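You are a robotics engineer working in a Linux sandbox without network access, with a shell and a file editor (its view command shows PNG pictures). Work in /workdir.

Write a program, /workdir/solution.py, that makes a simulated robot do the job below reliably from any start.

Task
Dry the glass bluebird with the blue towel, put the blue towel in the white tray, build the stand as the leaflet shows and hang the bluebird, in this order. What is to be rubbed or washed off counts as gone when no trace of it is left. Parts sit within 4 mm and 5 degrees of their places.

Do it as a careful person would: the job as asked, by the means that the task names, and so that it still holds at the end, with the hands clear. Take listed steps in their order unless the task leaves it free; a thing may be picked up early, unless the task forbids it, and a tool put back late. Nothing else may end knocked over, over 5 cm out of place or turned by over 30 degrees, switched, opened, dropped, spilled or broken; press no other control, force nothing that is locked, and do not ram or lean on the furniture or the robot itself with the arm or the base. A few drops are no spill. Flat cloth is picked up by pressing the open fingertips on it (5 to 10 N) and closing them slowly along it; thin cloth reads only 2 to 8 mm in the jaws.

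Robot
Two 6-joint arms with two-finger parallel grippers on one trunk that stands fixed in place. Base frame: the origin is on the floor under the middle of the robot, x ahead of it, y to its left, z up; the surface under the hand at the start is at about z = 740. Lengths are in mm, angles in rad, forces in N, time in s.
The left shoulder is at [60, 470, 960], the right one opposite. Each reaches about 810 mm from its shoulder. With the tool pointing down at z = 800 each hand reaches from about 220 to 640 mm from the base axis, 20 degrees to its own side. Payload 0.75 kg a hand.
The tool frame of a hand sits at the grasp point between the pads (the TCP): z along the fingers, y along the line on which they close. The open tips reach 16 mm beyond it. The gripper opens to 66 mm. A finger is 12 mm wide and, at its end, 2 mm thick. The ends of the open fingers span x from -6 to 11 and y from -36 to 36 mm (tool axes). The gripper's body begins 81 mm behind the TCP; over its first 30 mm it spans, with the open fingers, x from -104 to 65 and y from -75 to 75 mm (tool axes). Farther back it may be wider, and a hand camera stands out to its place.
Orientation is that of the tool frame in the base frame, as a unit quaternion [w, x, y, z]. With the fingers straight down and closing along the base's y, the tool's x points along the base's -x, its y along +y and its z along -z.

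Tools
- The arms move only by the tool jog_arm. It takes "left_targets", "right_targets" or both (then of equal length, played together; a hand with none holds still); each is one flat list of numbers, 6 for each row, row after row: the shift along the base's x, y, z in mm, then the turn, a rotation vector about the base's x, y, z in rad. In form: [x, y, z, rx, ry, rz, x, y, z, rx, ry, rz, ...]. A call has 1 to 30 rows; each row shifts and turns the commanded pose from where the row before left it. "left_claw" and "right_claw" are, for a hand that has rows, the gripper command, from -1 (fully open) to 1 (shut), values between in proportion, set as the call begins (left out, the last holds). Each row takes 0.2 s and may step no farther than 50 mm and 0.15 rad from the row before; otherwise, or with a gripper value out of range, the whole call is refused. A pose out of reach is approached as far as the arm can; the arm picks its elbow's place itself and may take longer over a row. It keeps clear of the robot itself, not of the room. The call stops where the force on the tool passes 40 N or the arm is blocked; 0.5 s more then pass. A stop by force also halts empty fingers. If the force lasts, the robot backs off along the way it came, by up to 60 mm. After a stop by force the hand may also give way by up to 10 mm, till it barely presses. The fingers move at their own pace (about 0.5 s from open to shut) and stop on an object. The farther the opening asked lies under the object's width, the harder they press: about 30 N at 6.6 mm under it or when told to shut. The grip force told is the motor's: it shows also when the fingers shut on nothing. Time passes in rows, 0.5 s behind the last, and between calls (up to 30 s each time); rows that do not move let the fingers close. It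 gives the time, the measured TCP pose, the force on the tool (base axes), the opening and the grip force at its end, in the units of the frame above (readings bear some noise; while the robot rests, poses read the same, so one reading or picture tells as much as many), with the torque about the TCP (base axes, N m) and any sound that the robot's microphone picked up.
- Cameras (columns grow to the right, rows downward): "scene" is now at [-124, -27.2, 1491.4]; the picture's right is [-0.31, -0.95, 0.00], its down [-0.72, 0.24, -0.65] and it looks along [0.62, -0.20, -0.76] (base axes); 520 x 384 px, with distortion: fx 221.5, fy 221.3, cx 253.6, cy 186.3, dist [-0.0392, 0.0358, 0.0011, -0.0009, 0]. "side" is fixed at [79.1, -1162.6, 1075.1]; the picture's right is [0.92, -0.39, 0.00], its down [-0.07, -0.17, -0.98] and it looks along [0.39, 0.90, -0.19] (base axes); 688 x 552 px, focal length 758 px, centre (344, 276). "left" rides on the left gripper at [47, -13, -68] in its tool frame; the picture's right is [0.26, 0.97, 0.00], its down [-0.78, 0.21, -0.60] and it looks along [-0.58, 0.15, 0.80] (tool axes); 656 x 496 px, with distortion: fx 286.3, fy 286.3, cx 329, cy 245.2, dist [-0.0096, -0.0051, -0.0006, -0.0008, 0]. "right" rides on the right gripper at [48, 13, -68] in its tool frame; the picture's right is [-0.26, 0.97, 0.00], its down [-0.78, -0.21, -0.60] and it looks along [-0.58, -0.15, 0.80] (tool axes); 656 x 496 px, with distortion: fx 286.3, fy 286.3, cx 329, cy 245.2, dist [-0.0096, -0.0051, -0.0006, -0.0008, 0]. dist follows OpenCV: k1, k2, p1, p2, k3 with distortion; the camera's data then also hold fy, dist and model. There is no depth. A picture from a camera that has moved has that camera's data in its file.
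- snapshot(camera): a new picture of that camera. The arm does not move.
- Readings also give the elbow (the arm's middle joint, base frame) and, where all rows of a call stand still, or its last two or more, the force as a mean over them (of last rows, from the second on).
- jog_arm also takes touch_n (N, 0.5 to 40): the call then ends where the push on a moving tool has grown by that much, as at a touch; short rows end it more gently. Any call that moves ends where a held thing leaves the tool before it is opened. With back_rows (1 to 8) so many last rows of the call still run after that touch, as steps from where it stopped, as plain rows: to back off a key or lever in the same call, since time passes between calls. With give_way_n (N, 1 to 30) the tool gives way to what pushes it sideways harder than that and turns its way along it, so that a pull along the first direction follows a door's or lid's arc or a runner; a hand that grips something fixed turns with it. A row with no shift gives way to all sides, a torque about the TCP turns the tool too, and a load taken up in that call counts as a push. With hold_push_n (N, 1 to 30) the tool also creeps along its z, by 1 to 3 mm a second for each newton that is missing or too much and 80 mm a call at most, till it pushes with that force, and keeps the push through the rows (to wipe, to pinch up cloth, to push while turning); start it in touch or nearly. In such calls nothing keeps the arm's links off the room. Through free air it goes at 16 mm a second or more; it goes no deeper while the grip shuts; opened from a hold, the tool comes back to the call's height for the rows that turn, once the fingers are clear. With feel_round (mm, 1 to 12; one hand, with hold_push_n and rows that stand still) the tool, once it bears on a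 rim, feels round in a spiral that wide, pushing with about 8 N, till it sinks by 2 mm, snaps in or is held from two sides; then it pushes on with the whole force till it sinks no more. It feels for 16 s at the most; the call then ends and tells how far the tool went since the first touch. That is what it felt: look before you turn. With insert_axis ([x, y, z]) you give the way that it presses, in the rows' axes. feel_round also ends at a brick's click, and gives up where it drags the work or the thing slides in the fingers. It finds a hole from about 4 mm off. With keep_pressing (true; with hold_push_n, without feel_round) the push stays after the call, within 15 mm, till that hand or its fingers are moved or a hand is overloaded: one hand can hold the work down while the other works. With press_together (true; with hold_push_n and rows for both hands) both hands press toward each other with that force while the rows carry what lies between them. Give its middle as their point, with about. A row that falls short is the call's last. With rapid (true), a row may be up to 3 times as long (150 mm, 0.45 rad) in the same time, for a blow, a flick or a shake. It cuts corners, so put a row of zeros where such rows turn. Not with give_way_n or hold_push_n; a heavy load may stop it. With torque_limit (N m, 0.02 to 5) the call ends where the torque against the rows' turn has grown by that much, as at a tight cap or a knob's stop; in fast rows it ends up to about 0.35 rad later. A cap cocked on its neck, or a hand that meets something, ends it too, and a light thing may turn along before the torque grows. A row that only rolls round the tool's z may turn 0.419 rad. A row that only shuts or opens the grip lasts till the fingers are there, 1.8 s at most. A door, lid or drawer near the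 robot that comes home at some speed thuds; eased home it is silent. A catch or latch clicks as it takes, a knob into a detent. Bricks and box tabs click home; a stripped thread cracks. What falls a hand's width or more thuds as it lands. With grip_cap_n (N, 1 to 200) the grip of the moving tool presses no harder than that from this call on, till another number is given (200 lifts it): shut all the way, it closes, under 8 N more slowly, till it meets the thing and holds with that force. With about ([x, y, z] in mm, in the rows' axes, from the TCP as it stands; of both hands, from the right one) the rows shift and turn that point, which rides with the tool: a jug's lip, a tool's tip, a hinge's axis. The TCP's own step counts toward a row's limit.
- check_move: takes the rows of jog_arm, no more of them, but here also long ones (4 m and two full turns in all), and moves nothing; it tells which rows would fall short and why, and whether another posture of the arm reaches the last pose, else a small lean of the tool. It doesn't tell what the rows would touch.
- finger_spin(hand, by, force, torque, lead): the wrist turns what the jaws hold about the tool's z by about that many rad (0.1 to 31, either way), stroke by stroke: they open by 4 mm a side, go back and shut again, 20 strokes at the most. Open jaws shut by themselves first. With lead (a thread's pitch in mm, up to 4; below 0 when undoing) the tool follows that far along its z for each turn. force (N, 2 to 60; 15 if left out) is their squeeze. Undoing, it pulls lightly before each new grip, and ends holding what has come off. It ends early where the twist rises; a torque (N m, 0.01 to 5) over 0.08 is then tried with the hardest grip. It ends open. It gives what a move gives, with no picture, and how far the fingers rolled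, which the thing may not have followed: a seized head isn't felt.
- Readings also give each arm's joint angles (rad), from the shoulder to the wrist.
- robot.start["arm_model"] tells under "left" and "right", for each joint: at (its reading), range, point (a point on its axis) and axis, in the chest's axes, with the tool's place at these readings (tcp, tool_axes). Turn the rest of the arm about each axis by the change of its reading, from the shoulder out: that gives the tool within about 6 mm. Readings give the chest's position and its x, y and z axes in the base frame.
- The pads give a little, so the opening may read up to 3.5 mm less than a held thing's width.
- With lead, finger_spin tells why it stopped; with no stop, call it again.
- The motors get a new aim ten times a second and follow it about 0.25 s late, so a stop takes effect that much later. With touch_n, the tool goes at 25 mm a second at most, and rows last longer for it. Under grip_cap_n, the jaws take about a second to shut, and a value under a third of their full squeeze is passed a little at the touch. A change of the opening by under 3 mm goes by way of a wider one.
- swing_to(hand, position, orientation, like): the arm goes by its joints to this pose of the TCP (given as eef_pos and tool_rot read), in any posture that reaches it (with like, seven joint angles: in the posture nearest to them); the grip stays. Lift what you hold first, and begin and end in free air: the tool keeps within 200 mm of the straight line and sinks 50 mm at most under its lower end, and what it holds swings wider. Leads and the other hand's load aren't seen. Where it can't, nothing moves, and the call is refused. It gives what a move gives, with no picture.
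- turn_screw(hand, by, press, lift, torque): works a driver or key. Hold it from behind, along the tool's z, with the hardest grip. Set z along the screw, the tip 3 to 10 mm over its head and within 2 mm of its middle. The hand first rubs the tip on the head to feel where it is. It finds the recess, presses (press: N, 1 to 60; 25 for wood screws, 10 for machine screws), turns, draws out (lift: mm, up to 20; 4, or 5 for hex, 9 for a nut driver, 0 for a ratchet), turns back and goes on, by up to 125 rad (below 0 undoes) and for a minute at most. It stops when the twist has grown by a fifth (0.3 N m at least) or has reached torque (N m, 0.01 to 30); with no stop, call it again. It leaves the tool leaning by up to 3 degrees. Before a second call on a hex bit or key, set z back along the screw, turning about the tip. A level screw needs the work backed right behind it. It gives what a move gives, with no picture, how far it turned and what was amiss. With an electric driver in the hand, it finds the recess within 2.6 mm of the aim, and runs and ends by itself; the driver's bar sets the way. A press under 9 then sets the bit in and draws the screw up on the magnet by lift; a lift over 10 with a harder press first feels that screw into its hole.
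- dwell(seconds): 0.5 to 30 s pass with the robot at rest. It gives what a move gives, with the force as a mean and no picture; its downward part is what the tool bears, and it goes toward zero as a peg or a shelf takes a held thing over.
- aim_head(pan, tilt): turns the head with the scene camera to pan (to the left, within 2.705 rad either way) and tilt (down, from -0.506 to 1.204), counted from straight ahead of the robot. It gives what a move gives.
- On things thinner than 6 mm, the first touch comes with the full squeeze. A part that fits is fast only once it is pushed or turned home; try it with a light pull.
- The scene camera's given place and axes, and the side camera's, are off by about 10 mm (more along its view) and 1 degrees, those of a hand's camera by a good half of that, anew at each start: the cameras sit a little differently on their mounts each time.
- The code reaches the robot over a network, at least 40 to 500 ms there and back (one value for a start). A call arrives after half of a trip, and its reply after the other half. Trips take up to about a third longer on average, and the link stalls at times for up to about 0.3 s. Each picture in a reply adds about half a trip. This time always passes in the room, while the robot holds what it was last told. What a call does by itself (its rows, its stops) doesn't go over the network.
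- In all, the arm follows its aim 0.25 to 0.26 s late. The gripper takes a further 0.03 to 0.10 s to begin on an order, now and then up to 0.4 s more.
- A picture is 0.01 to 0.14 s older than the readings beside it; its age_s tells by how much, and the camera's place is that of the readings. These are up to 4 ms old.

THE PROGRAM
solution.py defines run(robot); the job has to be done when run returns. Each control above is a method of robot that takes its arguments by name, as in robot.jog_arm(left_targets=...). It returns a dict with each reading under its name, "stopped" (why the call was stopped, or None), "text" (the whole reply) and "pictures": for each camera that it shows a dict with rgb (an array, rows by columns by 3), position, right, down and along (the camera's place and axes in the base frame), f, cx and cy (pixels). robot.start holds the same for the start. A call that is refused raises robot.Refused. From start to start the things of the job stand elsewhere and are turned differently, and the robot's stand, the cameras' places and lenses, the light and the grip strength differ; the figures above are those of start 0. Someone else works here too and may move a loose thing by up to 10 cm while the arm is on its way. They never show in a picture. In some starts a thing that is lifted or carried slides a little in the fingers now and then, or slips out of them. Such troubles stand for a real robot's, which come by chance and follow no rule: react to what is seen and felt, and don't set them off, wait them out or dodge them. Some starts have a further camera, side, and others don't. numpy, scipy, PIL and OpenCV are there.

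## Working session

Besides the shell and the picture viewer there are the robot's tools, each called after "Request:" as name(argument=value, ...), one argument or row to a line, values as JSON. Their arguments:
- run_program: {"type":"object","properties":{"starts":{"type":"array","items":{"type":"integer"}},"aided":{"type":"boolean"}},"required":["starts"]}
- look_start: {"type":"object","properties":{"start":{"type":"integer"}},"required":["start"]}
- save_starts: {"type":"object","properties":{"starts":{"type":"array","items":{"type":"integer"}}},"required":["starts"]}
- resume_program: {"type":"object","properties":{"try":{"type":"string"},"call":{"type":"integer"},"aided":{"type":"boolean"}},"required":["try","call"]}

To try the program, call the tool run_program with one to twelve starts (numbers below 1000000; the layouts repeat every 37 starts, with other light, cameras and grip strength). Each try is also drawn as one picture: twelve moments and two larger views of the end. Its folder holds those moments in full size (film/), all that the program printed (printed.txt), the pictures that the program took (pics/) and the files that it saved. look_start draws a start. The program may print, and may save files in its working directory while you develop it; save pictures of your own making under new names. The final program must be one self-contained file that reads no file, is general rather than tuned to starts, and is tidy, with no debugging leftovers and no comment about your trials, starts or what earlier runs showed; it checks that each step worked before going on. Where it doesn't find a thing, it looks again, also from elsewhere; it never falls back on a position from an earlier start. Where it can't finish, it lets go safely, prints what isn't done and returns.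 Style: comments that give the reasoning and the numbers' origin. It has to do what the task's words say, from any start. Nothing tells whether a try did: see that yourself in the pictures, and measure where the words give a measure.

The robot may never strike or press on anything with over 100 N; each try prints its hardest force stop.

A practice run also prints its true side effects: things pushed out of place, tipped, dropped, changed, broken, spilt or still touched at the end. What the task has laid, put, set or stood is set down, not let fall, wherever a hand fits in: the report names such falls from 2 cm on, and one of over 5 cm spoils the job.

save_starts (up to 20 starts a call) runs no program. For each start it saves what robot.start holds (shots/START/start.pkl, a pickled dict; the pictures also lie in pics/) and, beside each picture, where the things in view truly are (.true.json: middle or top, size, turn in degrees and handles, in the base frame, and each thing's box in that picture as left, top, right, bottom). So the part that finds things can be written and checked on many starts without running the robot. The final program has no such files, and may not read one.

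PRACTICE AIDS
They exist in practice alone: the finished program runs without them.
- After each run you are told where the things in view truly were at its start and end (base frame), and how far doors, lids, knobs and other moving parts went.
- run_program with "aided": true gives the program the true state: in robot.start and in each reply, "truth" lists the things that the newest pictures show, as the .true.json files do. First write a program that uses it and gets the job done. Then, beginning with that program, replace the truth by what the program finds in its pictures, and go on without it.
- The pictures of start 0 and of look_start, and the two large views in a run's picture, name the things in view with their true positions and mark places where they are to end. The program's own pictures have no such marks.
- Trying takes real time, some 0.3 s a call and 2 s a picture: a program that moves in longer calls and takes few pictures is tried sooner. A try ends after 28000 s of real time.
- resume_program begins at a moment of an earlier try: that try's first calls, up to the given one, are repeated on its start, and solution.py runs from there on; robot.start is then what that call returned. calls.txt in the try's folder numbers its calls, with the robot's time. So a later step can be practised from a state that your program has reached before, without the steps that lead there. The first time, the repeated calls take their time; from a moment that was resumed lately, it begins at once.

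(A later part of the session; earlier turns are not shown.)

```bash
cd /workdir; cat src/e_belief.py src/f_arm.py
```

```text
# ----------------------------------------------------------------------------------------------
# What is known. One Kalman filter holds the errors of both arms and of the cameras' mounts along
# with the poses of the things, so every picture of a known thing also calibrates the arm.
# ----------------------------------------------------------------------------------------------
# An arm's error: six joint offsets, the shift (3) and lean (2) of its foot, the hand's sag and the
# shoulder's. The spreads cover the 2 to 6 degrees and few millimetres that the readings may be off.
ARM_ERROR = vec(0, -0.004, 0, 0, 0, 0, 0, 0, -2, 0, 0, -0.005, 0)
ARM_SPREAD = vec(0.025, 0.012, 0.012, 0.05, 0.025, 0.04, 3, 3, 3, 0.006, 0.006, 0.002, 0.004)
# What that leaves unexplained at one posture; it fades as the arm moves on.
SLACK_SPREAD = vec(0.5, 0.5, 0.5, 0.003, 0.003, 0.003)
MOUNT_SPREAD = vec(6, 6, 6, 0.008, 0.008, 0.008)
HEAD_SPREAD = vec(12, 12, 12, 0.02, 0.02, 0.02)
# The part of one fit's error that more edge points would not average away.
FIT_FLOOR = vec(0.12, 0.12, 0.12, 0.0015, 0.0015, 0.0015)


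def lying(shift, yaw):
    """The spread of a thing that rests flat on the table."""
    return vec(shift, shift, 0.1, 0.001, 0.001, yaw)


def loose(shift, angle):
    return vec(shift, shift, shift, angle, angle, angle)


def bent_arm(side, q, error):
    """The true tool pose for read joints q; q or error may be an array."""
    e = np.asarray(error, float)
    q = q + e[..., :6]
    q[..., 1] += e[..., 12] * np.sin(q[..., 1] + UPPER_KINK)
    T = forward(side, q)[0]
    lean = about(0, e[..., 9]) @ about(1, e[..., 10])
    p = (lean @ (T[..., :3, 3] - SHOULDER[side])[..., None])[..., 0] + SHOULDER[side] + e[..., 6:9]
    sag = e[..., 11:12] * np.cross(T[..., :3, 2] - 0.16 * T[..., :3, 0], -EZ)
    return pose(p, about(0, sag[..., 0]) @ about(1, sag[..., 1]) @ lean @ T[..., :3, :3])


def carried_to(J, lever):
    """The Jacobian of a pose's nudge, for a point that lies lever away on the same body."""
    return np.vstack([J[:3] + np.cross(J[3:].T, lever).T, J[3:]])


class Belief:
    def __init__(self):
        self.value, self.slot, self.parent, self.model = {}, {}, {}, {}
        self.joints = {}
        self.P = np.zeros((0, 0))

    def put(self, name, value, spread, parent=None, model=None):
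        """Sets a vector or a pose (in the parent's frame) anew. spread may be a covariance."""
        cov = np.diag(np.square(spread)) if np.ndim(spread) == 1 else spread
        if name not in self.slot:
            self.slot[name] = slice(len(self.P), len(self.P) + len(cov))
            self.P = np.pad(self.P, (0, len(cov)))
        s = self.slot[name]
        self.P[s, :], self.P[:, s] = 0, 0
        self.P[s, s] = cov
        self.value[name], self.parent[name] = np.array(value, float), parent
        if model is not None:
            self.model[name] = model

    def loosen(self, name, spread):
        s = self.slot[name]
        self.P[s, s] += np.diag(np.square(spread)) if np.ndim(spread) == 1 else spread

    def doubt(self, name):
        return np.sqrt(np.diag(self.P)[self.slot[name]])

    def move_arm(self, side, q):
        way = norm((q - self.joints.get(side, q)) * vec(1, 1, 1, 0.5, 0.5, 0.3))
        self.joints[side] = q
        if way > 1e-4:
            keep, s = np.exp(-0.05 - way / 0.4), self.slot[side + " slack"]
            self.value[side + " slack"] *= keep
            self.P[s, :] *= keep
            self.P[:, s] *= keep
            self.P[s, s] += np.diag(SLACK_SPREAD ** 2) * (1 - keep ** 2)

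    def tool_at(self, side, q, value=None):
        value = value or self.value
        T, slack = bent_arm(side, q, value[side]), value[side + " slack"]
        return pose(T[..., :3, 3] + slack[:3], turn(slack[3:]) @ T[..., :3, :3])

    def __getitem__(self, name):
        return self.frame(name, self.value)

    def frame(self, name, value):
        if name in SHOULDER:
            return self.tool_at(name, self.joints[name], value)
        return value[name] if self.parent[name] is None else self.frame(self.parent[name], value) @ value[name]

    def jacobian(self, name):
        """How a frame is nudged (base axes, about its origin) by a change of the state."""
        J = np.zeros((6, len(self.P)))
        if name in SHOULDER:
            steps = np.vstack([0 * ARM_SPREAD, np.diag(0.01 * ARM_SPREAD)])
            T = bent_arm(name, self.joints[name], self.value[name] + steps)
            d = np.c_[T[1:, :3, 3] - T[0, :3, 3], turn_of(T[1:, :3, :3] @ T[0, :3, :3].T)]
            J[:, self.slot[name]] = d.T / (0.01 * ARM_SPREAD)
            J[:, self.slot[name + " slack"]] = np.eye(6)
        elif self.parent[name] is None:
            J[:, self.slot[name]] = np.eye(6)
        else:
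            outer = self[self.parent[name]]
            J = carried_to(self.jacobian(self.parent[name]), self[name][:3, 3] - outer[:3, 3])
            J[:, self.slot[name]] += np.kron(np.eye(2), outer[:3, :3])
        return J

    def relative(self, name, other):
        """How name is nudged as seen from other."""
        return self.jacobian(name) - carried_to(self.jacobian(other), self[name][:3, 3] - self[other][:3, 3])

    def changed(self, step):
        return {name: nudged(v, step[self.slot[name]]) if v.ndim == 2 else v + step[self.slot[name]]
                for name, v in self.value.items()}

    def measure(self, H, miss, spread):
        """Takes in that H @ (change of the state) should be miss."""
        H = np.atleast_2d(H)
        gain = self.P @ H.T @ np.linalg.inv(H @ self.P @ H.T + np.diag(np.square(np.atleast_1d(spread))))
        self.value = self.changed(gain @ np.atleast_1d(miss))
        self.P -= gain @ H @ self.P
        self.P = (self.P + self.P.T) / 2

    def fit(self, views, names, blockers=(), tries=1, rng=None):
        """Fits the named things' outlines to the views, from the present guess and from tries - 1
        draws of its spread. Returns the best Fit; nothing changes until it is accepted."""
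        pairs = [(view, k) for view in views for k in range(len(names))]
        H = np.vstack([self.relative(names[k], view.name) for view, k in pairs])
        best = None
        for attempt in range(tries):
            start = np.zeros(len(self.P))
            if attempt:
                w, v = np.linalg.eigh(self.P)
                start = 1.2 * v @ (np.sqrt(np.maximum(w, 0)) * rng.normal(size=len(w)))
            fit = Fit(self, pairs, list(names) + list(blockers), H, start)
            if best is None or fit.score > best.score:
                best = fit
            if best.share > 0.9 and best.surprise < 12:
                break
        return best

    def accept(self, fit):
        self.value = self.changed(fit.step)
        self.P -= fit.gain @ fit.H @ self.P
        self.P = (self.P + self.P.T) / 2


class Fit:
    """An iterated Kalman update on edge points, sought within an ever smaller reach."""

    def __init__(self, belief, pairs, names, H, step):
        self.H, self.step, self.gain = H, step, np.zeros(H.T.shape)
        self.count = self.matched = 0
        self.share, self.surprise, self.score, self.parts = 0.0, 0.0, -1e9, {}
        PH = belief.P @ H.T
        S, size = H @ PH, len(H)
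        reach = None
        while True:
            value = belief.changed(self.step)
            things = [(belief.model[n], belief.frame(n, value)) for n in names]
            seen = []
            for i, (view, k) in enumerate(pairs):
                camera, T = belief.frame(view.name, value), things[k][1]
                rows = visible_outline(view, camera, things, k)
                if len(rows) > 3:
                    seen.append((slice(6 * i, 6 * i + 6), view, camera, T, rows, names[k]))
            if not seen:
                return
            if reach is None:           # begin as wide as the outline may be off
                wide = [np.sqrt(np.mean(np.sum((G @ S[s, s]) * G, 1))) for s, view, camera, T, rows, _ in seen
                        for G in [self.slopes(view, camera, T, rows, n) for n in np.eye(2)]]
                reach = float(np.clip(3 * max(wide), 4, 24))
            terms = []
            for s, view, camera, T, rows, name in seen:
                edge, normal, strength = find_edges(view, camera, T, rows, reach)
                miss = ((edge - view.pixel(at(T, rows[:, :3]), camera)) * normal).sum(1)
                terms.append((s, self.slopes(view, camera, T, rows, normal), miss, np.clip(strength / 0.04 - 0.25, 0, 1), name))
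            now = after = H @ self.step
            for scale in (1.0, 0.5, 0.3, 0.25):
                N, pull = np.zeros((size, size)), np.zeros(size)
                for s, G, miss, trust, _ in terms:
                    w = trust / (1 + ((miss - G @ (after - now)[s]) / (scale * reach)) ** 2) ** 2 / (0.3 + 0.25 * reach) ** 2
                    soften = np.linalg.inv(np.eye(6) + (G.T * w) @ G * FIT_FLOOR ** 2)
                    N[s, s], pull[s] = soften @ (G.T * w) @ G, soften @ (G.T * w) @ (miss + G @ now[s])
                damp = np.linalg.inv(np.eye(size) + N @ S)
                after = S @ damp @ pull
            self.step, self.gain = PH @ damp @ pull, PH @ damp @ N
            if reach == 2:
                break
            reach = max(2, reach * 0.72)
        self.surprise = float(after @ damp @ pull)       # chi-square of the change
        for s, G, miss, trust, name in terms:
            good = int(((trust > 0.3) & (np.abs(miss - G @ (after - now)[s]) < 1.0)).sum())
            self.parts[name] = np.add(self.parts.get(name, 0), (good, len(miss)))
        self.matched, self.count = np.sum(list(self.parts.values()), 0)
        self.share = self.matched / self.count
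        self.score = self.matched - 0.5 * (self.count - self.matched) - 0.3 * self.surprise

    @staticmethod
    def slopes(view, camera, T, rows, normal):
        """Pixels along the normals for each nudge of the thing."""
        points = at(T, rows[:, :3])
        here = view.pixel(points, camera)
        g = np.stack([((view.pixel(points + 0.05 * e, camera) - here) * normal).sum(1) for e in np.eye(3)], 1) / 0.05
        return np.hstack([g, np.cross(points - T[:3, 3], g)])


# ----------------------------------------------------------------------------------------------
# The arms. All poses given to an Arm are true ones; it turns them into commands.
# ----------------------------------------------------------------------------------------------
# A joint stays put until its command leads by the edge of a friction band: LAG_WIDTH to either
# side of a middle that gravity shifts by LAG_SAG for each 300 mm of the joint's lever. Both were
# measured in slow steps to and fro; they differ by a third from one start to another.
LAG_WIDTH = vec(0.002, 0.011, 0.006, 0.002, 0.003, 0.002)
LAG_SAG = vec(0, 0.011, 0.005, 0.012, 0.004, 0)
LAG_LOCAL = vec(0.0015, 0.004, 0.003, 0.003, 0.003, 0.002)      # what that leaves open at one posture
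SEEN_STEP = vec(0.0011, 0.0011, 0.0013, 0.003, 0.002, 0.004)    # a smaller change is lost in the encoders' steps


def arm_jacobian(side, q):
    T = forward(side, q + 1e-4 * np.vstack([np.zeros(6), np.eye(6)]))[0]
    return np.c_[T[1:, :3, 3] - T[0, :3, 3], turn_of(T[1:, :3, :3] @ T[0, :3, :3].T)].T / 1e-4


class Lag:
    """A Kalman filter on how far the commands lead the joints. Its state: the error of the tracked
    command (the robot never tells it), then for each joint the sag, the width and both edges' rest."""

    def __init__(self, side):
        self.side = side
        self.x = np.r_[np.zeros(6), LAG_SAG, LAG_WIDTH, np.zeros(12)]
        self.P = np.diag(np.r_[np.zeros(6), 0.3 * LAG_SAG, 0.3 * LAG_WIDTH, LAG_LOCAL, LAG_LOCAL] ** 2)

    def lose_command(self):
        self.P[:6], self.P[:, :6] = 0, 0
        self.P[:6, :6] = np.diag(loose(4.0, 0.012) ** 2)

    def rows(self, q, push):
        J = arm_jacobian(self.side, q)
        frame = np.eye(6)
        frame[3:, 3:] = forward(self.side, q)[0][:3, :3]
        return np.hstack([-np.linalg.solve(J, frame)] + [np.diag(d) for d in (J[2] / 300, push, (1 + push) / 2, (1 - push) / 2)])

    def lead(self, q, push):
        return self.rows(q, push) @ self.x

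    def learn(self, q, push, lead, which, way):
        """Takes in the leads of the joints that slid; returns the tracked command's correction."""
        keep = np.exp(-0.02 - way / 0.4)
        self.x[18:] *= keep
        self.P[18:] *= keep
        self.P[:, 18:] *= keep
        self.P[18:, 18:] += np.diag(np.tile(LAG_LOCAL, 2) ** 2) * (1 - keep ** 2)
        H = self.rows(q, push)[which]
        noise = (0.5 * SEEN_STEP + min(way, 0.3) * 0.008)[which]        # a fast joint coasts into its band
        gain = self.P @ H.T @ np.linalg.inv(H @ self.P @ H.T + np.diag(noise ** 2))
        self.x += gain @ np.clip(lead[which] - H @ self.x, -0.04, 0.04)
        self.P -= gain @ H @ self.P
        error, self.x[:6] = self.x[:6].copy(), 0
        return error


class Arm:
    def __init__(self, rig, side):
        self.rig, self.side, self.belief = rig, side, rig.belief
        self.load = np.zeros((0, 4))            # balls of what the hand carries, in the tool frame
        self.told_mount = inv(self.reading()) @ View(rig.last["pictures"][side]).told
        self.lag = Lag(side)
        self.belief.put(side, ARM_ERROR, ARM_SPREAD)
        self.belief.put(side + " slack", np.zeros(6), SLACK_SPREAD)
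        self.belief.put(side + " camera", self.told_mount, MOUNT_SPREAD, side)
        self.belief.move_arm(side, inverse(side, self.reading()))
        self.guess_command()

    def guess_command(self):
        q, self.push = self.belief.joints[self.side], np.zeros(6)
        self.command = forward(self.side, q + self.lag.lead(q, self.push))[0]
        self.lag.lose_command()

    def value(self, name):
        return self.rig.last[self.side + "_" + name]

    def reading(self):
        w, x, y, z = self.value("tool_rot")
        return pose(self.value("eef_pos"), Rotation.from_quat([x, y, z, w]).as_matrix())

    @property
    def tool(self):
        return self.belief[self.side]

    @property
    def opening(self):
        return max(float(self.value("finger_gap")), 0.0)

    def read_joints(self, T):
        """The joint readings at which the tool truly stands at T (any array of poses)."""
        want = inverse(self.side, T)
        q = want - self.belief.value[self.side][:6]
        for _ in range(3):
            q = q + np.nan_to_num(want - inverse(self.side, self.belief.tool_at(self.side, q)))
        return q

    def balls(self, q, opening=None, load=None):
        T, elbow, wrist = forward(self.side, q)
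        own = np.vstack([finger_balls(self.opening if opening is None else opening), palm_balls(self.side),
                         self.load if load is None else load])
        return np.concatenate([moved_balls(T, own), link_balls(self.side, elbow, wrist)], -2)

    def room(self, q, ignore=(), opening=None, load=None):
        """The least gap to anything, the other arm included, for any array of true postures."""
        mine = self.balls(np.nan_to_num(q), opening, load)
        least = clearance(mine, self.rig.obstacles(ignore))
        if "other arm" not in ignore:
            other = self.rig.other(self)
            theirs = other.balls(inverse(other.side, other.tool))
            flat_ = mine.reshape(-1, 4)
            square = (flat_[:, :3] ** 2).sum(1)[:, None] + (theirs[:, :3] ** 2).sum(1) - 2 * flat_[:, :3] @ theirs[:, :3].T
            gaps = (np.sqrt(np.maximum(square, 0)) - theirs[:, 3]).min(1) - flat_[:, 3]
            least = np.minimum(least, gaps.reshape(mine.shape[:-1]).min(-1) - 12)
        return np.where(joint_room(q) < -0.1, -1e3, least)

    def send(self, commands, **options):
        """Plays commanded poses; returns why the robot stopped, or None."""
        for k in range(0, len(commands), 30):
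            rows = []
            for T in commands[k:k + 30]:
                rows += [float(x) for x in gap_between(self.command, T)]
                self.command = T
            reply = self.rig.call("jog_arm", **{self.side + "_targets": rows}, **options)
            stopped = reply["stopped"] or ("out of reach" if "out of reach" in reply["text"] else None)
            if stopped or "hold_push_n" in options:
                self.guess_command()
            if stopped:
                return stopped
        return None

    def follow(self, poses, rest=1, **options):
        """Moves through true poses, one to a row. Each joint's command leads by what friction will
        hold back, and a first row takes that up where a joint turns round."""
        before = self.belief.joints[self.side]
        q = np.vstack([before, self.read_joints(np.array(poses))])
        if not np.isfinite(q).all():
            raise Trouble("a pose is out of the %s arm's reach" % self.side)
        commands, anchor, moved = [], before.copy(), np.zeros(6)
        for k in range(1, len(q)):
            ahead = q[min(k + 1, len(q) - 1)] - anchor
            moves = np.abs(ahead) > SEEN_STEP
            push = np.where(moves, np.sign(ahead), self.push if k > 1 else 0)
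            anchor = np.where(moves, q[k], anchor)
            if k == 1 and np.any(push * (push - self.push)):
                commands.append(q[0] + self.lag.lead(q[0], push))
            moved = np.where(push == self.push, moved, 0) + q[k] - q[k - 1]
            self.push = push
            commands.append(q[k] + self.lag.lead(q[k], push))
        commands += commands[-1:] * rest
        rows, last = [], self.command
        for T in forward(self.side, np.array(commands))[0]:
            d = gap_between(last, T)
            n = int(max(norm(d[:3]) / 49, norm(d[3:]) / 0.148)) + 1
            rows += [nudged(last, d * (k + 1) / n) for k in range(n)]
            last = T
        stopped = self.send(rows, **options)
        if not stopped and not self.rig.touching:
            now = self.belief.joints[self.side]
            short = (q[-1] - now) * self.push
            told = (moved * self.push - short > 0.5 * SEEN_STEP) | (short > SEEN_STEP)
            error = self.lag.learn(now, self.push, commands[-1] - now, told & (self.push != 0), norm(q[-1] - before))
            self.command = pose(self.command[:3, 3] + error[:3], self.command[:3, :3] @ turn(error[3:]))
        return stopped

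    def line(self, T, speed=60.0, pivot=None, **options):
        """Straight to T; with pivot (tool frame) it is that point that goes straight."""
        P = pose(np.zeros(3) if pivot is None else pivot)
        start = self.tool @ P
        d = gap_between(start, T @ P)
        n = int(max(norm(d[:3]), 150 * norm(d[3:])) / (0.2 * speed)) + 1
        return self.follow([nudged(start, d * (k + 1) / n) @ inv(P) for k in range(n)], **options)

    def miss(self, T, point=(0, 0, 0)):
        """How far a point of the tool frame is from where it would be at T."""
        return norm(at(self.tool, point) - at(T, point))

    def settle(self, T, tolerance=0.7, point=(0, 0, 0), speed=60.0):
        for _ in range(5):
            if self.miss(T, point) < tolerance and norm(gap_between(self.tool, T)[3:]) < 0.012 * tolerance:
                break
            stopped = self.line(T, speed)
            if stopped:
                raise Trouble("the %s arm was stopped: %s" % (self.side, stopped))

    def travel(self, T, margin=20.0, ignore=(), speed=180.0):
        start, goal = inverse(self.side, self.tool), inverse(self.side, T)
        if joint_room(goal) < -0.1:
            raise Trouble("a pose is out of the %s arm's reach" % self.side)
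        ends = np.array([start, goal])
        tight, places = self.room(ends, ignore) - 1.5, forward(self.side, ends)[0][:, :3, 3]

        def free(q):        # the margin may be less near an end that has less room itself
            far = np.linalg.norm(forward(self.side, q)[0][:, None, :3, 3] - places, axis=-1)
            return self.room(q, ignore) > np.minimum(margin, (tight + 0.15 * far).min(1))

        path = find_path(start, goal, free, self.rig.rng)
        if path is None:
            raise Trouble("no free way for the %s arm" % self.side)
        dense = forward(self.side, np.vstack([np.linspace(a, b, int(norm(b - a) / 0.01) + 2)[1:] for a, b in zip(path, path[1:])]))[0]
        steps = np.maximum(np.linalg.norm(np.diff(dense[:, :3, 3], axis=0), axis=1),
                           300 * np.linalg.norm(np.diff(dense[:, :3, :3], axis=0), axis=(1, 2)) / np.sqrt(2))
        way = np.r_[0, np.cumsum(steps)]
        n = int(way[-1] / (0.2 * speed)) + 3
        share = np.arange(1, n + 1) / n
        share -= np.sin(2 * np.pi * share) / (2 * np.pi) * min(1.0, 3.0 / n + 0.15)    # ease in and out
        stopped = self.follow(dense[np.minimum(np.searchsorted(way, share * way[-1] - 1e-6), len(dense) - 1)])
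        if stopped:
            raise Trouble("the %s arm was stopped: %s" % (self.side, stopped))

    def jaws(self, opening, rows=1, **options):
        return self.send([self.command] * rows, **{self.side + "_claw": float(np.clip(1 - opening / 33.0, -1, 1))}, **options)

    def look(self):
        view = View(self.rig.robot.snapshot(camera=self.side)["pictures"][self.side])
        self.belief.move_arm(self.side, inverse(self.side, view.told @ inv(self.told_mount)))
        view.name, view.camera = self.side + " camera", self.belief[self.side + " camera"]
        view.hidden = finger_mask(view, self.belief.value[view.name], self.opening)
        return view


class Rig:
    def __init__(self, robot):
        self.robot, self.last = robot, robot.start
        self.rng, self.belief, self.touching = np.random.default_rng(1), Belief(), False
        self.left, self.right = Arm(self, "left"), Arm(self, "right")
        self.boxes = {"table": [Box(pose(), (150, -1500, 600), (1200, 900, TABLE))],
                      "platform": [Box(pose(), (-400, -700, 600), (185, 700, 835))]}

    def other(self, arm):
        return self.right if arm is self.left else self.left

    def obstacles(self, ignore=()):
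        return [b for name, boxes in self.boxes.items() if name not in ignore for b in boxes]

    def call(self, name, **arguments):
        self.last = getattr(self.robot, name)(**arguments)
        for arm in (self.left, self.right):
            q = inverse(arm.side, arm.reading())
            if np.isfinite(q).all():
                self.belief.move_arm(arm.side, q)
        return self.last
```

```bash
cd /workdir; cat dev/aid.py dev/e1.py dev/dv.py dev/t.py dev/show.py dev/mk.sh dev/last.sh dev/mont.py; python3 dev/tab.py
```

```text
import pickle, copy
np.set_printoptions(precision=2,suppress=True,linewidth=170)
LOG=[]
def truth_boxes(rig, truth):
    for k,t in enumerate(truth):
        if 'size' in t and 'centre' in t and t.get('tilt',0)==0:
            h=np.array(t['size'])/2
            rig.boxes[t['name']+(str(round(t['centre'][1])) if 'upright' in t['name'] else '')]=[Box(flat(*t['centre'][:2],np.radians(t['yaw']),t['centre'][2]),-h,h)]
        if t['name']=='glass bluebird':
            rig.boxes['block']=[Box(flat(*t['centre'][:2],0),(-70,-45,0),(70,45,45))]
    u=[t['centre'] for t in truth if 'upright' in t['name']]
    if u: rig.boxes['holder']=[Box(flat(u[0][0],max(a[1] for a in u),0),(-22,-130,0),(22,22,36))]
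    d=[t for t in truth if t['name']=='dish']
    if d: rig.boxes['tray']=[Box(flat(*d[0]['top'][:2],np.radians(d[0]['yaw'])),(-100,-88,0),(100,88,25))]
def thing(truth,n): return [t for t in truth if t['name']==n][0]
_look=Arm.look
def look(self,name=None):
    v=_look(self)
    LOG.append(dict(name=name,side=self.side,rgb=np.clip(v.rgb*110,0,255).astype(np.uint8),view={k:x for k,x in v.__dict__.items() if k not in('rgb','hidden')},opening=self.opening,
       value=copy.deepcopy(self.belief.value),parent=dict(self.belief.parent),joints=dict(self.belief.joints),slot=dict(self.belief.slot),P=self.belief.P.astype(np.float32),clock=self.rig.last['clock']))
    return v
Arm.look=look
CALLS=[]
_call=Rig.call
def call(self,name,**a):
    o=_call(self,name,**a)
    CALLS.append(dict(name=name,args=a,reply={k:v for k,v in o.items() if k!='pictures'},cmd={x.side:x.command.copy() for x in (self.left,self.right)},push={x.side:x.push.copy() for x in (self.left,self.right)}))
    return o
Rig.call=call
def save(): pickle.dump(LOG,open('log.pkl','wb')); pickle.dump(CALLS,open('calls.pkl','wb'))
def view_at(rig,arm,p,dist,tilt,daz=0,roll=0,name=None,fit=None,margin=25,d=(-0.22,0,0.97)):
    "nearest feasible view to the one asked"
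    best=None
    for k in range(300):
        w=k/300; r=rig.rng.normal(size=4)*w
        R=tool_axes(az(arm,p)+daz+r[0]*.7,tilt+r[1]*.5,roll+r[2]); T=aim(arm,p,R,dist*(1+abs(r[3])*.6),d); q=inverse(arm.side,T)
        if joint_room(q)>0 and arm.room(q)>margin: break
    else: print('no view',name); return None
    try: arm.travel(T,margin=margin)
    except Trouble as e: print(e); return None
    v=arm.look(name)
    if fit:
        f=rig.belief.fit([v],fit,tries=3,rng=rig.rng)
        if f.share>.7 and f.count>20: rig.belief.accept(f)
    return v
def aim(arm,p,R,dist,d=(-0.25,0,0.97)):
    c=arm.belief.value[arm.side+' camera'][:3,3]
    d=np.array(d,float); d[1]-=c[1]/dist; d=unit(d)
    return pose(np.array(p,float)-R@(c+d*dist),R)
def az(arm,p): return np.arctan2(p[1]-SHOULDER[arm.side][1],p[0]-SHOULDER[arm.side][0])
def rep(s,f): print(s,'share %.2f n %d surprise %.1f'%(f.share,f.count,f.surprise))
def calibrate(rig,arms,n=5):
    b=rig.belief
    for arm in arms:
        h=arm.side
        for g in (45,66):
            arm.jaws(g); v=arm.look('fing'); v.hidden[:]=False
            for s,(m,T) in zip('ab',fingers_at(arm.opening)): b.put(h+s,T,loose(.05,.0005),h,m)
            f=b.fit([v],[h+'a',h+'b'],tries=6,rng=rig.rng); b.accept(f)
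        home=arm.tool; k=0; B=b['base'][:3,3]+[0,0,20]
        while k<n:
            R=tool_axes(az(arm,B)+(-1)**k*rig.rng.uniform(.2,1.1),rig.rng.uniform(0.2,1.1),rig.rng.uniform(-1.2,1.2))
            T=aim(arm,B,R,rig.rng.uniform(190,280),d=(-0.22,0,0.97)); q=inverse(h,T)
            if joint_room(q)<0 or arm.room(q)<35: continue
            try: arm.travel(T,margin=35)
            except Trouble as e: print(e); continue
            e=gap_between(T,arm.tool)
            f=b.fit([arm.look('cal')],['base'],tries=20,rng=rig.rng); print('cal %.1f/%.2f'%(norm(e[:3]),f.share),end=' ')
            if f.share>.7: b.accept(f)
            k+=1
        print(h)
        arm.travel(home)
def setup(robot,leaflet=None):
    rig=Rig(robot); truth=robot.start['truth']; truth_boxes(rig,truth)
    t=thing(truth,'slate stand base')
    rig.belief.put('base',flat(*t['centre'][:2],np.radians(t['yaw'])),lying(1,.01),None,BASE)
    if 'bluebird stand leaflet' not in rig.boxes: rig.boxes['leaflet']=[Box(pose(),(leaflet or t['centre'][0]+110,-350,740),(1000,300,1010))]
    return rig,truth
def F(arm): return np.round(arm.value('wrist_force'),1)
def run(robot):
  try:
    rig,truth=setup(robot); b=rig.belief; L,R=rig.left,rig.right
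    calibrate(rig,[R,L],3)
    bird=np.array(thing(truth,'glass bluebird')['centre']); tw=np.array(thing(truth,'blue towel')['centre'])
    mode=0 if bird[0]<450 else 1
    b.put('bird',flat(*bird[:2],-np.pi/2,785),lying(1,.01),None,BIRD)
    view_at(rig,L,bird,190,.1,.5,0,'bird',['bird']); print(b['bird'][:3,3])
    view_at(rig,L,tw,260,.1,.5,0,'towel',['base'])
    view_at(rig,R,(tw+bird)/2+[0,0,30],380,1.3,0,0,'obs',['base'])
    Rt=tool_axes(0 if mode==0 else -np.pi/2,0.0)
    G=pose(tw*[1,1,0]+[0,0,TABLE+16],Rt)
    L.travel(shifted(G,(0,0,45))); L.settle(shifted(G,(0,0,45)),1.5); print('above',F(L))
    rig.touching=True
    for dz in (20,10,5,0,-5,-10):
        L.line(shifted(G,(0,0,dz)),40); print(dz,np.round(L.tool[2,3]-756,1),F(L),end='; ')
    R.look('obs')
    if mode==0:
        for g in (50,35,20,8,0): L.jaws(g)
    else:
        print(L.send([L.command]*10,left_claw=1.0,hold_push_n=7,grip_cap_n=6)); print(rig.last['text'][-200:])
        L.jaws(0,grip_cap_n=200)
    print('gap',L.opening,L.value('grasp_force'),L.tool[2,3]-756,F(L)); R.look('obs')
    L.line(shifted(G,(0,0,30)),40); rig.touching=False
    L.line(shifted(G,(0,0,170)),80); print('gap',L.opening,F(L)); R.look('obs'); L.look('held')
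    B=b['bird']
    def over(x,y,z): return pose(at(B,(x,y,z+16)),Rt)
    L.line(over(0,-30,140),100); R.look('obs')
    L.line(over(0,-30,25),60); R.look('obs'); rig.touching=True
    for dz in (15,10,5,2):
        L.line(over(0,-30,dz),30); print(dz,np.round(L.tool[2,3]-801,1),F(L),end='; ')
    R.look('obs')
    for x,y in ((0,10),(0,40)):
        L.line(over(x,y,3),40); print(np.round(at(inv(B),L.tool[:3,3])-[0,0,16],1),F(L),L.opening); R.look('obs')
    L.line(over(0,40,40),40); rig.touching=False; L.line(over(0,40,170),80); R.look('obs')
    L.line(shifted(G,(0,0,200)),100); L.line(shifted(G,(0,0,25)),80); R.look('obs'); L.jaws(66,2); L.line(shifted(G,(0,0,150)),80); R.look('obs')
    for dx in (-40,20): view_at(rig,L,bird+[dx,0,0],130,.1,.5,0,'after',['bird'],margin=12)
    print(b['bird'][:3,3],np.degrees(yaw_of(b['bird'])))
    T0=pose((400,bird[1]-120,880),tool_axes(-.8,.4)); L.travel(T0)
    for d in [(0,0,0),(0,0,-10),(3,0,0),(0,3,0),(0,0,1),(20,0,0),(0,0,-30)]:
        T=shifted(T0,d); out=[]
        for k in range(3):
            L.line(T); e=gap_between(T,L.tool); out.append('%.1f/%.0f'%(norm(e[:3]),1000*norm(e[3:])))
        print(d,*out)
  finally: save()
import sys,os,pickle,glob
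_src=''.join(open(f).read() for f in sorted(glob.glob('/workdir/src/*.py')))
exec(compile(_src,'SRC','exec'))
np.set_printoptions(precision=2,suppress=True,linewidth=170)
def draw(view,camera,things,sc=1,crop=None,im=None,col=(0,0,255)):
    if im is None:
        im=np.clip(view.rgb[...,::-1]*130,0,255).astype(np.uint8)
        im=cv2.resize(im,None,fx=sc,fy=sc,interpolation=cv2.INTER_CUBIC)
    for k,(m,T) in enumerate(things):
        rows=visible_outline(view,camera,things,k)
        for u in view.pixel(at(T,rows[:,:3]),camera):
            cv2.circle(im,(int(((u[0]+.5)*sc-.5)*16),int(((u[1]+.5)*sc-.5)*16)),12,col,-1,cv2.LINE_AA,4)
    if crop is not None: im=im[int(crop[1]*sc):int(crop[3]*sc),int(crop[0]*sc):int(crop[2]*sc)]
    return im
def mont(ims,cols,name='/workdir/dev/m.png',sc=1):
    H=max(i.shape[0] for i in ims); W=max(i.shape[1] for i in ims)
    out=np.zeros(((len(ims)+cols-1)//cols*H,cols*W,3),np.uint8)
    for k,i in enumerate(ims): out[k//cols*H:k//cols*H+i.shape[0],k%cols*W:k%cols*W+i.shape[1]]=i if i.ndim==3 else i[...,None]
    if sc!=1: out=cv2.resize(out,None,fx=sc,fy=sc,interpolation=cv2.INTER_AREA)
    cv2.imwrite(name,out)
def load(p): return pickle.load(open(p,'rb'))
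def read_pose(last,h):
    w,x,y,z=last[h+'_tool_rot']; return pose(last[h+'_eef_pos'],Rotation.from_quat([x,y,z,w]).as_matrix())
def read_q(last,h):
    s=-1 if h=='left' else 1
    return np.delete(last[h+'_joint angles'],2)*vec(s,1,1,s,1,s)
from scipy.spatial import cKDTree
def dimfit(scene,x,spread,reaches,extra=None):
    "like Fit, but the model's own shape may depend on x"
    first=np.array(x,float); x=first.copy(); spread=np.asarray(spread,float)
    for reach in reaches:
        found=[]; S0=scene(x)
        for v,(view,camera,things) in enumerate(S0):
            for k,(m,T) in enumerate(things):
                rows=visible_outline(view,camera,things,k)
                if len(rows): found.append((v,k,rows[:,:3],at(inv(T),camera[:3,3]))+find_edges(view,camera,T,rows,reach))
        def misses(y,shape):
            s=scene(y); out=[]
            for v,k,pts,eye,e,n,_ in found:
                if shape:
                    allp=np.vstack([r for sh in s[v][2][k][0] for r in sh.outline(eye)])[:,:3]
                    pts=allp[cKDTree(allp).query(pts)[1]]
                out.append(((s[v][0].pixel(at(s[v][2][k][1],pts),s[v][1])-e)*n).sum(1))
            return np.concatenate(out)
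        trust=np.clip(np.concatenate([f[6] for f in found])/0.04-0.25,0,1)
        steps=np.diag(np.minimum(spread,1.0)*1e-3); r=misses(x,False)
        J=np.array([(misses(x+d,i<dimfit.n)-r)/d.max() for i,d in enumerate(steps)]).T
        J[np.abs(J)>5000]=0
        J[:,:dimfit.n][np.abs(J[:,:dimfit.n])>30]=0
        prior=lambda y: np.r_[(y-first)/spread,extra(y) if extra else []]
        p=prior(x); P=np.array([(prior(x+d)-p)/d.max() for d in steps]).T
        move=np.zeros(len(x))
        for scale in (1,.5,.3,.25,.25):
            w=trust/(1+((r+J@move)/(scale*reach))**2)**2/(0.5+.25*reach)**2
            I=J.T@(J*w[:,None])+P.T@P; move=-np.linalg.solve(I,J.T@(w*r)+P.T@p)
        x=x+move
    r=r+J@move; good=(trust>.3)&(abs(r)<1)
    print('dimfit share',good.mean(),'rms',np.sqrt((r[good]**2).mean()),'n',len(r))
    return x,np.sqrt(np.diag(np.linalg.inv(I)))
def relog(l,final=None):
    "View and Belief of a log entry; with final, the later (better) arm errors are used"
    v=View.__new__(View); v.__dict__.update(l['view']); v.rgb=l['rgb'].astype(np.float32)/110
    b=Belief(); b.value=dict(l['value']); b.parent=dict(l['parent']); b.joints=dict(l['joints']); b.slot=dict(l['slot']); b.P=l['P'].astype(float)
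    if final is not None:
        for k in ('left','right','left camera','right camera'): b.value[k]=final['value'][k]
        for k in ('left slack','right slack'): b.value[k]=np.zeros(6)
    if l['side'] in SHOULDER:
        v.camera=b[v.name]; v.hidden=finger_mask(v,b.value[v.name],l['opening'])
    else: v.hidden=np.zeros(v.rgb.shape[:2],bool)
    return v,b
def ortho(v,T,xr,yr,res,z=0):
    "picture of the plane z of frame T; x to the right, y up"
    X,Y=np.meshgrid(np.arange(xr[0],xr[1],res),np.arange(yr[1],yr[0],-res))
    px=v.pixel(at(T,np.stack([X,Y,z+0*X],-1))).astype(np.float32)
    im=cv2.remap(v.rgb,px[...,0],px[...,1],cv2.INTER_CUBIC); im[~v.sees(px)]=0
    return np.clip(im[...,::-1]*135,0,255).astype(np.uint8)
def grid(im,xr,yr,res,step=10):
    im=np.ascontiguousarray(im)
    for x in np.arange(np.ceil(xr[0]/step)*step,xr[1],step):
        for y in np.arange(np.ceil(yr[0]/step)*step,yr[1],step):
            u,w=int(round((x-xr[0])/res)),int(round((yr[1]-y)/res)); cv2.circle(im,(u,w),2 if x%50==0 and y%50==0 else 1,(0,0,255),-1)
            if x%50==0 and y%50==0: cv2.putText(im,'%d,%d'%(x,y),(u+3,w-3),0,.35,(0,0,255),1)
    return im
def measure(model,d0,dsp,sets,reaches=(10,8,6),show=None,cam=(.7,.003)):
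    "sets: list of (list of (pose,spread)), views); model(d) -> list of models, one for each pose"
    nd=len(d0); nv=sum(len(s[1]) for s in sets); nt=sum(len(s[0]) for s in sets)
    def scene(x):
        ms=model(x[:nd]); out=[]; k=nd+6*nt; j=nd
        for Ts,vs in sets:
            th=[]
            for m,(T,_) in zip(ms,Ts): th.append((m,nudged(T,x[j:j+6]))); j+=6
            for v in vs: out.append((v,nudged(v.camera,x[k:k+6]),th)); k+=6
        return out
    x=np.r_[d0,np.zeros(6*nt+6*nv)]
    sp=np.r_[np.array(dsp,float),np.concatenate([s for Ts,_ in sets for _,s in Ts]),np.tile(loose(*cam),nv)]
    dimfit.n=nd
    x,s=dimfit(scene,x,sp,list(reaches)+[5,4,3,2,2])
    print('DIMS',x[:nd]); S=scene(x); k=0
    for Ts,vs in sets:
        for m,T in S[k][2]: print(T[:3,3],np.degrees(turn_of(T[:3,:3])))
        k+=len(vs)
    return S
exec(open('dev/dv.py').read())
def ramp(x,a,b): return np.clip((x-a)/(b-a),0,1)
def classes(v):
    r,g,b=cv2.split(cv2.GaussianBlur(v.rgb,(0,0),.6)); top=np.maximum(np.maximum(r,g),b); low=np.minimum(np.minimum(r,g),b)
    warm=ramp((r-b)/(r+.1),.22,.42); hue=(g-b)/np.maximum(r-b,.01)
    brass=warm*ramp(hue,.56,.64); 
    blue=ramp((b-r)/(b+.1),.3,.45)*ramp((b-g)/(b+.1),.1,.2)
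    return np.dstack([warm-brass,brass,blue,ramp(top,.7,.5)*(1-warm)*(1-blue),ramp(low,1.12,1.35)])
cols=np.array([(0,0,255),(0,255,255),(255,100,0),(120,0,120),(255,255,255)],float)
ims=[]
for s in (0,3,7,10,19,26):
    d=load('shots/%d/start.pkl'%s); v=View(d['pictures']['scene'])
    u=v.pixel(vec(520,-100,760)).astype(int); c=(slice(max(u[1]-75,0),u[1]+65),slice(max(u[0]-110,0),u[0]+110))
    a=np.clip(v.rgb[...,::-1]*130,0,255).astype(np.uint8)[c]; k=np.clip(classes(v)@cols,0,255).astype(np.uint8)[c]
    ims+=[cv2.resize(x,None,fx=2,fy=2,interpolation=cv2.INTER_NEAREST) for x in (a,k)]
for run,k in (('009_start12',43),('009_start5',40),('009_start4',42),('009_start5',15)):
    v,b=relog(load('runs/%s/log.pkl'%run)[k]); a=np.clip(v.rgb[...,::-1]*130,0,255).astype(np.uint8); k=np.clip(classes(v)@cols,0,255).astype(np.uint8)
    ims+=[cv2.resize(x[:420],(440,280),interpolation=cv2.INTER_AREA) for x in (a,k)]
mont(ims,4)
exec(open('dev/dv.py').read())
import sys
L=load('runs/%s/log.pkl'%sys.argv[1])
ims=[cv2.putText(l['rgb'][...,::-1].copy(),'%d %s'%(k,l['name']),(5,20),0,.7,(0,0,255),2) for k,l in enumerate(L) if l['name'] in sys.argv[4:]]
mont([np.clip(i*1.2,0,255).astype(np.uint8) for i in ims],int(sys.argv[2]),sc=float(sys.argv[3]))
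#!/bin/sh
cd /workdir; cat src/*.py dev/aid.py dev/${1:-e1}.py > solution.py; python3 -m py_compile solution.py
#!/bin/sh
cd /workdir; n=$(ls runs | tail -1 | cut -c1-3); for d in runs/${n}_*; do echo "== $d"; cat $d/printed.txt; done
import sys,cv2,numpy as np
# usage: mont.py cols scale files...   (file or file:x0,y0,x1,y1)
cols=int(sys.argv[1]); sc=float(sys.argv[2]); ims=[]
for f in sys.argv[3:]:
    crop=None
    if ':' in f: f,c=f.split(':'); crop=[int(x) for x in c.split(',')]
    im=cv2.imread(f)
    if crop: im=im[crop[1]:crop[3],crop[0]:crop[2]]
    im=cv2.resize(im,None,fx=sc,fy=sc,interpolation=cv2.INTER_CUBIC if sc>1 else cv2.INTER_AREA)
    cv2.putText(im,f.split('/')[-1][:-4],(3,12),0,0.4,(0,0,255),1)
    ims.append(im)
H=max(i.shape[0] for i in ims); W=max(i.shape[1] for i in ims)
rows=(len(ims)+cols-1)//cols
out=np.zeros((rows*H,cols*W,3),np.uint8)
for k,i in enumerate(ims): out[k//cols*H:k//cols*H+i.shape[0],k%cols*W:k%cols*W+i.shape[1]]=i
cv2.imwrite('dev/m.png',out)
0 - blue(491,120,787;-90.0) towe(383,-50,748;) dish(418,-261,744;-90.0) base(585,-95,757;-76.0) upri(595,-280,847;-90.0) upri(595,-330,847;-90.0) bar(510,-459,748;14.0) hook(515,-507,747;75.0/90)
1 - blue(491,220,787;-90.0) towe(383,50,748;) dish(380,-245,744;-89.0) base(584,0,757;102.0) upri(595,-180,847;-90.0) upri(595,-230,847;-90.0) bar(534,-292,748;103.0) hook(424,-74,746;78.0/32)
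2 - blue(441,170,787;-90.0) towe(333,0,748;) dish(377,-290,744;-96.0) base(544,-86,757;87.0) upri(545,-230,847;-90.0) upri(545,-280,847;-90.0) bar(714,-411,748;-115.0)
3 - blue(441,220,787;-90.0) towe(333,50,748;) dish(357,-256,744;-97.0) base(547,4,757;92.0) upri(545,-180,847;-90.0) upri(545,-230,847;-90.0) bar(438,10,748;100.0) hook(492,-168,746;-94.0/32)
4 - blue(441,220,787;-90.0) towe(333,50,748;) dish(338,-231,744;-92.0) base(479,20,757;-89.0) upri(545,-180,847;-90.0) upri(545,-230,847;-90.0) bar(544,-368,748;-125.0) hook(470,-138,746;-156.0/32)
5 - blue(491,220,787;-90.0) towe(383,50,748;) dish(380,-206,744;-93.0) base(528,19,757;-84.0) upri(595,-180,847;-90.0) upri(595,-230,847;-90.0) bar(531,-217,748;-115.0) hook(590,-390,746;43.0/32)
6 - blue(491,220,787;-90.0) towe(383,50,748;) dish(378,-231,744;-85.0) base(562,15,757;51.0) upri(595,-180,847;-90.0) upri(595,-230,847;-90.0) bar(701,-303,748;39.0) hook(519,-162,746;-89.0/32)
7 - blue(491,170,787;-90.0) towe(383,0,748;) dish(387,-297,744;-77.0) base(536,-29,757;-78.0) upri(595,-230,847;-90.0) upri(595,-280,847;-90.0) bar(533,-296,748;-79.0)
8 - blue(441,170,787;-90.0) towe(333,0,748;) dish(377,-306,744;116.0) base(498,-12,757;115.0) upri(545,-230,847;-90.0) upri(545,-280,847;-90.0) bar(663,-372,748;84.0) hook(579,-229,746;-154.0/32)
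9 - blue(441,270,787;-90.0) towe(333,100,748;) dish(345,-121,744;-87.0) base(528,39,757;-104.0) upri(545,-130,847;-90.0) upri(545,-180,847;-90.0) bar(651,-335,748;175.0) hook(566,-301,746;-26.0/32)
10 - blue(491,270,787;-90.0) towe(383,100,748;) dish(384,-171,744;-92.0) base(533,82,757;81.0) upri(595,-130,847;-90.0) upri(595,-180,847;-90.0) bar(524,-288,748;107.0) hook(536,-240,754;-107.0/11)
11 - blue(441,270,787;-90.0) towe(333,100,748;) dish(363,-166,744;87.0) base(479,89,757;-99.0) upri(545,-130,847;-90.0) upri(545,-180,847;-90.0) bar(498,-154,748;90.0) hook(481,-316,746;-14.0/32)
12 - blue(441,170,787;-90.0) towe(333,0,748;) dish(349,-280,744;-96.0) base(471,-8,757;-90.0) upri(545,-230,847;-90.0) upri(545,-280,847;-90.0) bar(571,-416,748;27.0) hook(483,-273,746;-45.0/32)
13 - blue(491,220,787;-90.0) towe(383,50,748;) dish(378,-190,744;-95.0) base(554,22,757;-104.0) upri(595,-180,847;-90.0) upri(595,-230,847;-90.0) bar(532,-224,748;-102.0) hook(521,-371,746;27.0/32)
14 - blue(441,120,787;-90.0) towe(333,-50,748;) dish(345,-330,744;-93.0) base(528,-53,757;-68.0) upri(545,-280,847;-90.0) upri(545,-330,847;-90.0) bar(496,-368,748;-90.0) hook(550,-242,746;-98.0/32)
15 - blue(491,120,787;-90.0) towe(383,-50,748;) dish(413,-354,744;-92.0) base(536,-74,757;74.0) upri(595,-280,847;-90.0) upri(595,-330,847;-90.0) bar(545,-384,748;92.0) hook(649,-407,746;59.0/32)
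16 - blue(491,220,787;-90.0) towe(383,50,748;) dish(382,-206,744;-84.0) base(548,9,757;90.0) upri(595,-180,847;-90.0) upri(595,-230,847;-90.0) bar(372,-63,748;5.0) hook(552,-186,746;91.0/32)
17 - blue(441,120,787;-90.0) towe(333,-50,748;) dish(340,-359,744;-85.0) base(496,-60,757;105.0) upri(545,-280,847;-90.0) upri(545,-330,847;-90.0) bar(491,-383,748;-85.0) hook(538,-506,746;-23.0/32)
18 - blue(491,220,787;-90.0) towe(383,50,748;) dish(378,-208,744;-83.0) base(558,58,757;-109.0) upri(595,-180,847;-90.0) upri(595,-230,847;-90.0) bar(525,-214,748;-75.0) hook(510,-250,747;15.0/90)
19 - blue(441,270,787;-90.0) towe(333,100,748;) dish(355,-204,744;-87.0) base(505,70,757;-70.0) upri(545,-130,847;-90.0) upri(545,-180,847;-90.0) bar(651,-300,748;-163.0) hook(664,-303,763;91.0/90)
20 - blue(441,170,787;-90.0) towe(333,0,748;) dish(344,-299,744;-86.0) base(538,-10,757;83.0) upri(545,-230,847;-90.0) upri(545,-280,847;-90.0) bar(490,-371,748;-91.0) hook(478,-306,755;61.0/7)
21 - blue(441,170,787;-90.0) towe(333,0,748;) dish(369,-248,744;177.0) base(537,-38,757;-93.0) upri(545,-230,847;-90.0) upri(545,-280,847;-90.0) bar(624,-388,748;176.0) hook(389,-105,746;136.0/32)
22 - blue(441,170,787;-90.0) towe(333,0,748;) dish(345,-260,744;-86.0) base(519,-6,757;84.0) upri(545,-230,847;-90.0) upri(545,-280,847;-90.0) bar(496,-255,748;-80.0) hook(571,-184,746;-55.0/32)
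23 - blue(491,320,787;-90.0) towe(383,150,748;) dish(385,-97,744;-93.0) base(597,96,757;-98.0) upri(595,-80,847;-90.0) upri(595,-130,847;-90.0) bar(610,-271,748;167.0) hook(421,34,746;-88.0/32)
24 - blue(441,170,787;-90.0) towe(333,0,748;) dish(383,-294,744;-107.0) base(511,-16,757;-131.0) upri(545,-230,847;-90.0) upri(545,-280,847;-90.0) bar(619,-397,748;93.0) hook(642,-355,754;-72.0/10)
25 - blue(491,170,787;-90.0) towe(383,0,748;) dish(383,-312,744;-99.0) base(554,-45,757;80.0) upri(595,-230,847;-90.0) upri(595,-280,847;-90.0) bar(544,-288,748;90.0) hook(396,-107,746;165.0/32)
26 - blue(491,220,787;-90.0) towe(383,50,748;) dish(383,-220,744;-82.0) base(532,8,757;89.0) upri(595,-180,847;-90.0) upri(595,-230,847;-90.0) bar(434,-399,748;-12.0) hook(420,-389,755;-19.0/7)
27 - blue(491,220,787;-90.0) towe(383,50,748;) dish(380,-246,744;-86.0) base(571,39,757;-68.0) upri(595,-180,847;-90.0) upri(595,-230,847;-90.0) bar(731,-371,748;-95.0) hook(503,-320,746;-36.0/32)
28 - blue(491,220,787;-90.0) towe(383,50,748;) dish(375,-163,744;-92.0) base(551,5,757;-97.0) upri(595,-180,847;-90.0) upri(595,-230,847;-90.0) bar(540,-272,748;-85.0) hook(594,-318,746;-126.0/32)
29 - blue(441,170,787;-90.0) towe(333,0,748;) dish(364,-218,744;10.0) base(510,14,757;-85.0) upri(545,-230,847;-90.0) upri(545,-280,847;-90.0) bar(537,-438,748;-46.0) hook(618,-366,746;-107.0/32)
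30 - blue(441,170,787;-90.0) towe(333,0,748;) dish(394,-360,744;79.0) base(484,-87,757;77.0) upri(545,-230,847;-90.0) upri(545,-280,847;-90.0) bar(668,-319,748;-41.0) hook(644,-327,746;-156.0/32)
31 - blue(491,220,787;-90.0) towe(383,50,748;) dish(398,-193,744;-86.0) base(541,73,757;75.0) upri(595,-180,847;-90.0) upri(595,-230,847;-90.0) bar(531,-266,748;-77.0) hook(541,-215,754;-41.0/9)
32 - blue(491,220,787;-90.0) towe(383,50,748;) dish(373,-201,744;-91.0) base(553,20,757;66.0) upri(595,-180,847;-90.0) upri(595,-230,847;-90.0) bar(656,-411,748;1.0) hook(530,-155,746;160.0/32)
33 - blue(441,170,787;-90.0) towe(333,0,748;) dish(342,-247,744;-85.0) base(494,-6,757;-89.0) upri(545,-230,847;-90.0) upri(545,-280,847;-90.0) bar(487,-268,748;-88.0) hook(485,-264,761;-6.0/107)
34 - blue(491,120,787;-90.0) towe(383,-50,748;) dish(387,-343,744;-86.0) base(562,-83,757;74.0) upri(595,-280,847;-90.0) upri(595,-330,847;-90.0) bar(728,-427,748;8.0) hook(526,-294,746;162.0/32)
35 - blue(491,120,787;-90.0) towe(383,-50,748;) dish(389,-316,744;-96.0) base(517,-73,757;95.0) upri(595,-280,847;-90.0) upri(595,-330,847;-90.0) bar(527,-297,748;-84.0) hook(667,-342,746;-106.0/32)
36 - blue(491,70,787;-90.0) towe(383,-100,748;) dish(393,-360,744;-82.0) base(583,-119,757;94.0) upri(595,-330,847;-90.0) upri(595,-380,847;-90.0) bar(657,-503,748;-72.0) hook(550,-320,746;136.0/32)
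37 - blue(491,120,787;-90.0) towe(383,-50,748;) dish(418,-261,744;-90.0) base(585,-95,757;-76.0) upri(595,-280,847;-90.0) upri(595,-330,847;-90.0) bar(510,-459,748;14.0) hook(515,-507,747;75.0/90)
38 - blue(491,220,787;-90.0) towe(383,50,748;) dish(380,-245,744;-89.0) base(584,0,757;102.0) upri(595,-180,847;-90.0) upri(595,-230,847;-90.0) bar(534,-292,748;103.0) hook(424,-74,746;78.0/32)
39 - blue(441,170,787;-90.0) towe(333,0,748;) dish(377,-290,744;-96.0) base(544,-86,757;87.0) upri(545,-230,847;-90.0) upri(545,-280,847;-90.0) bar(714,-411,748;-115.0) hook(768,-353,757;163.0/180)
```

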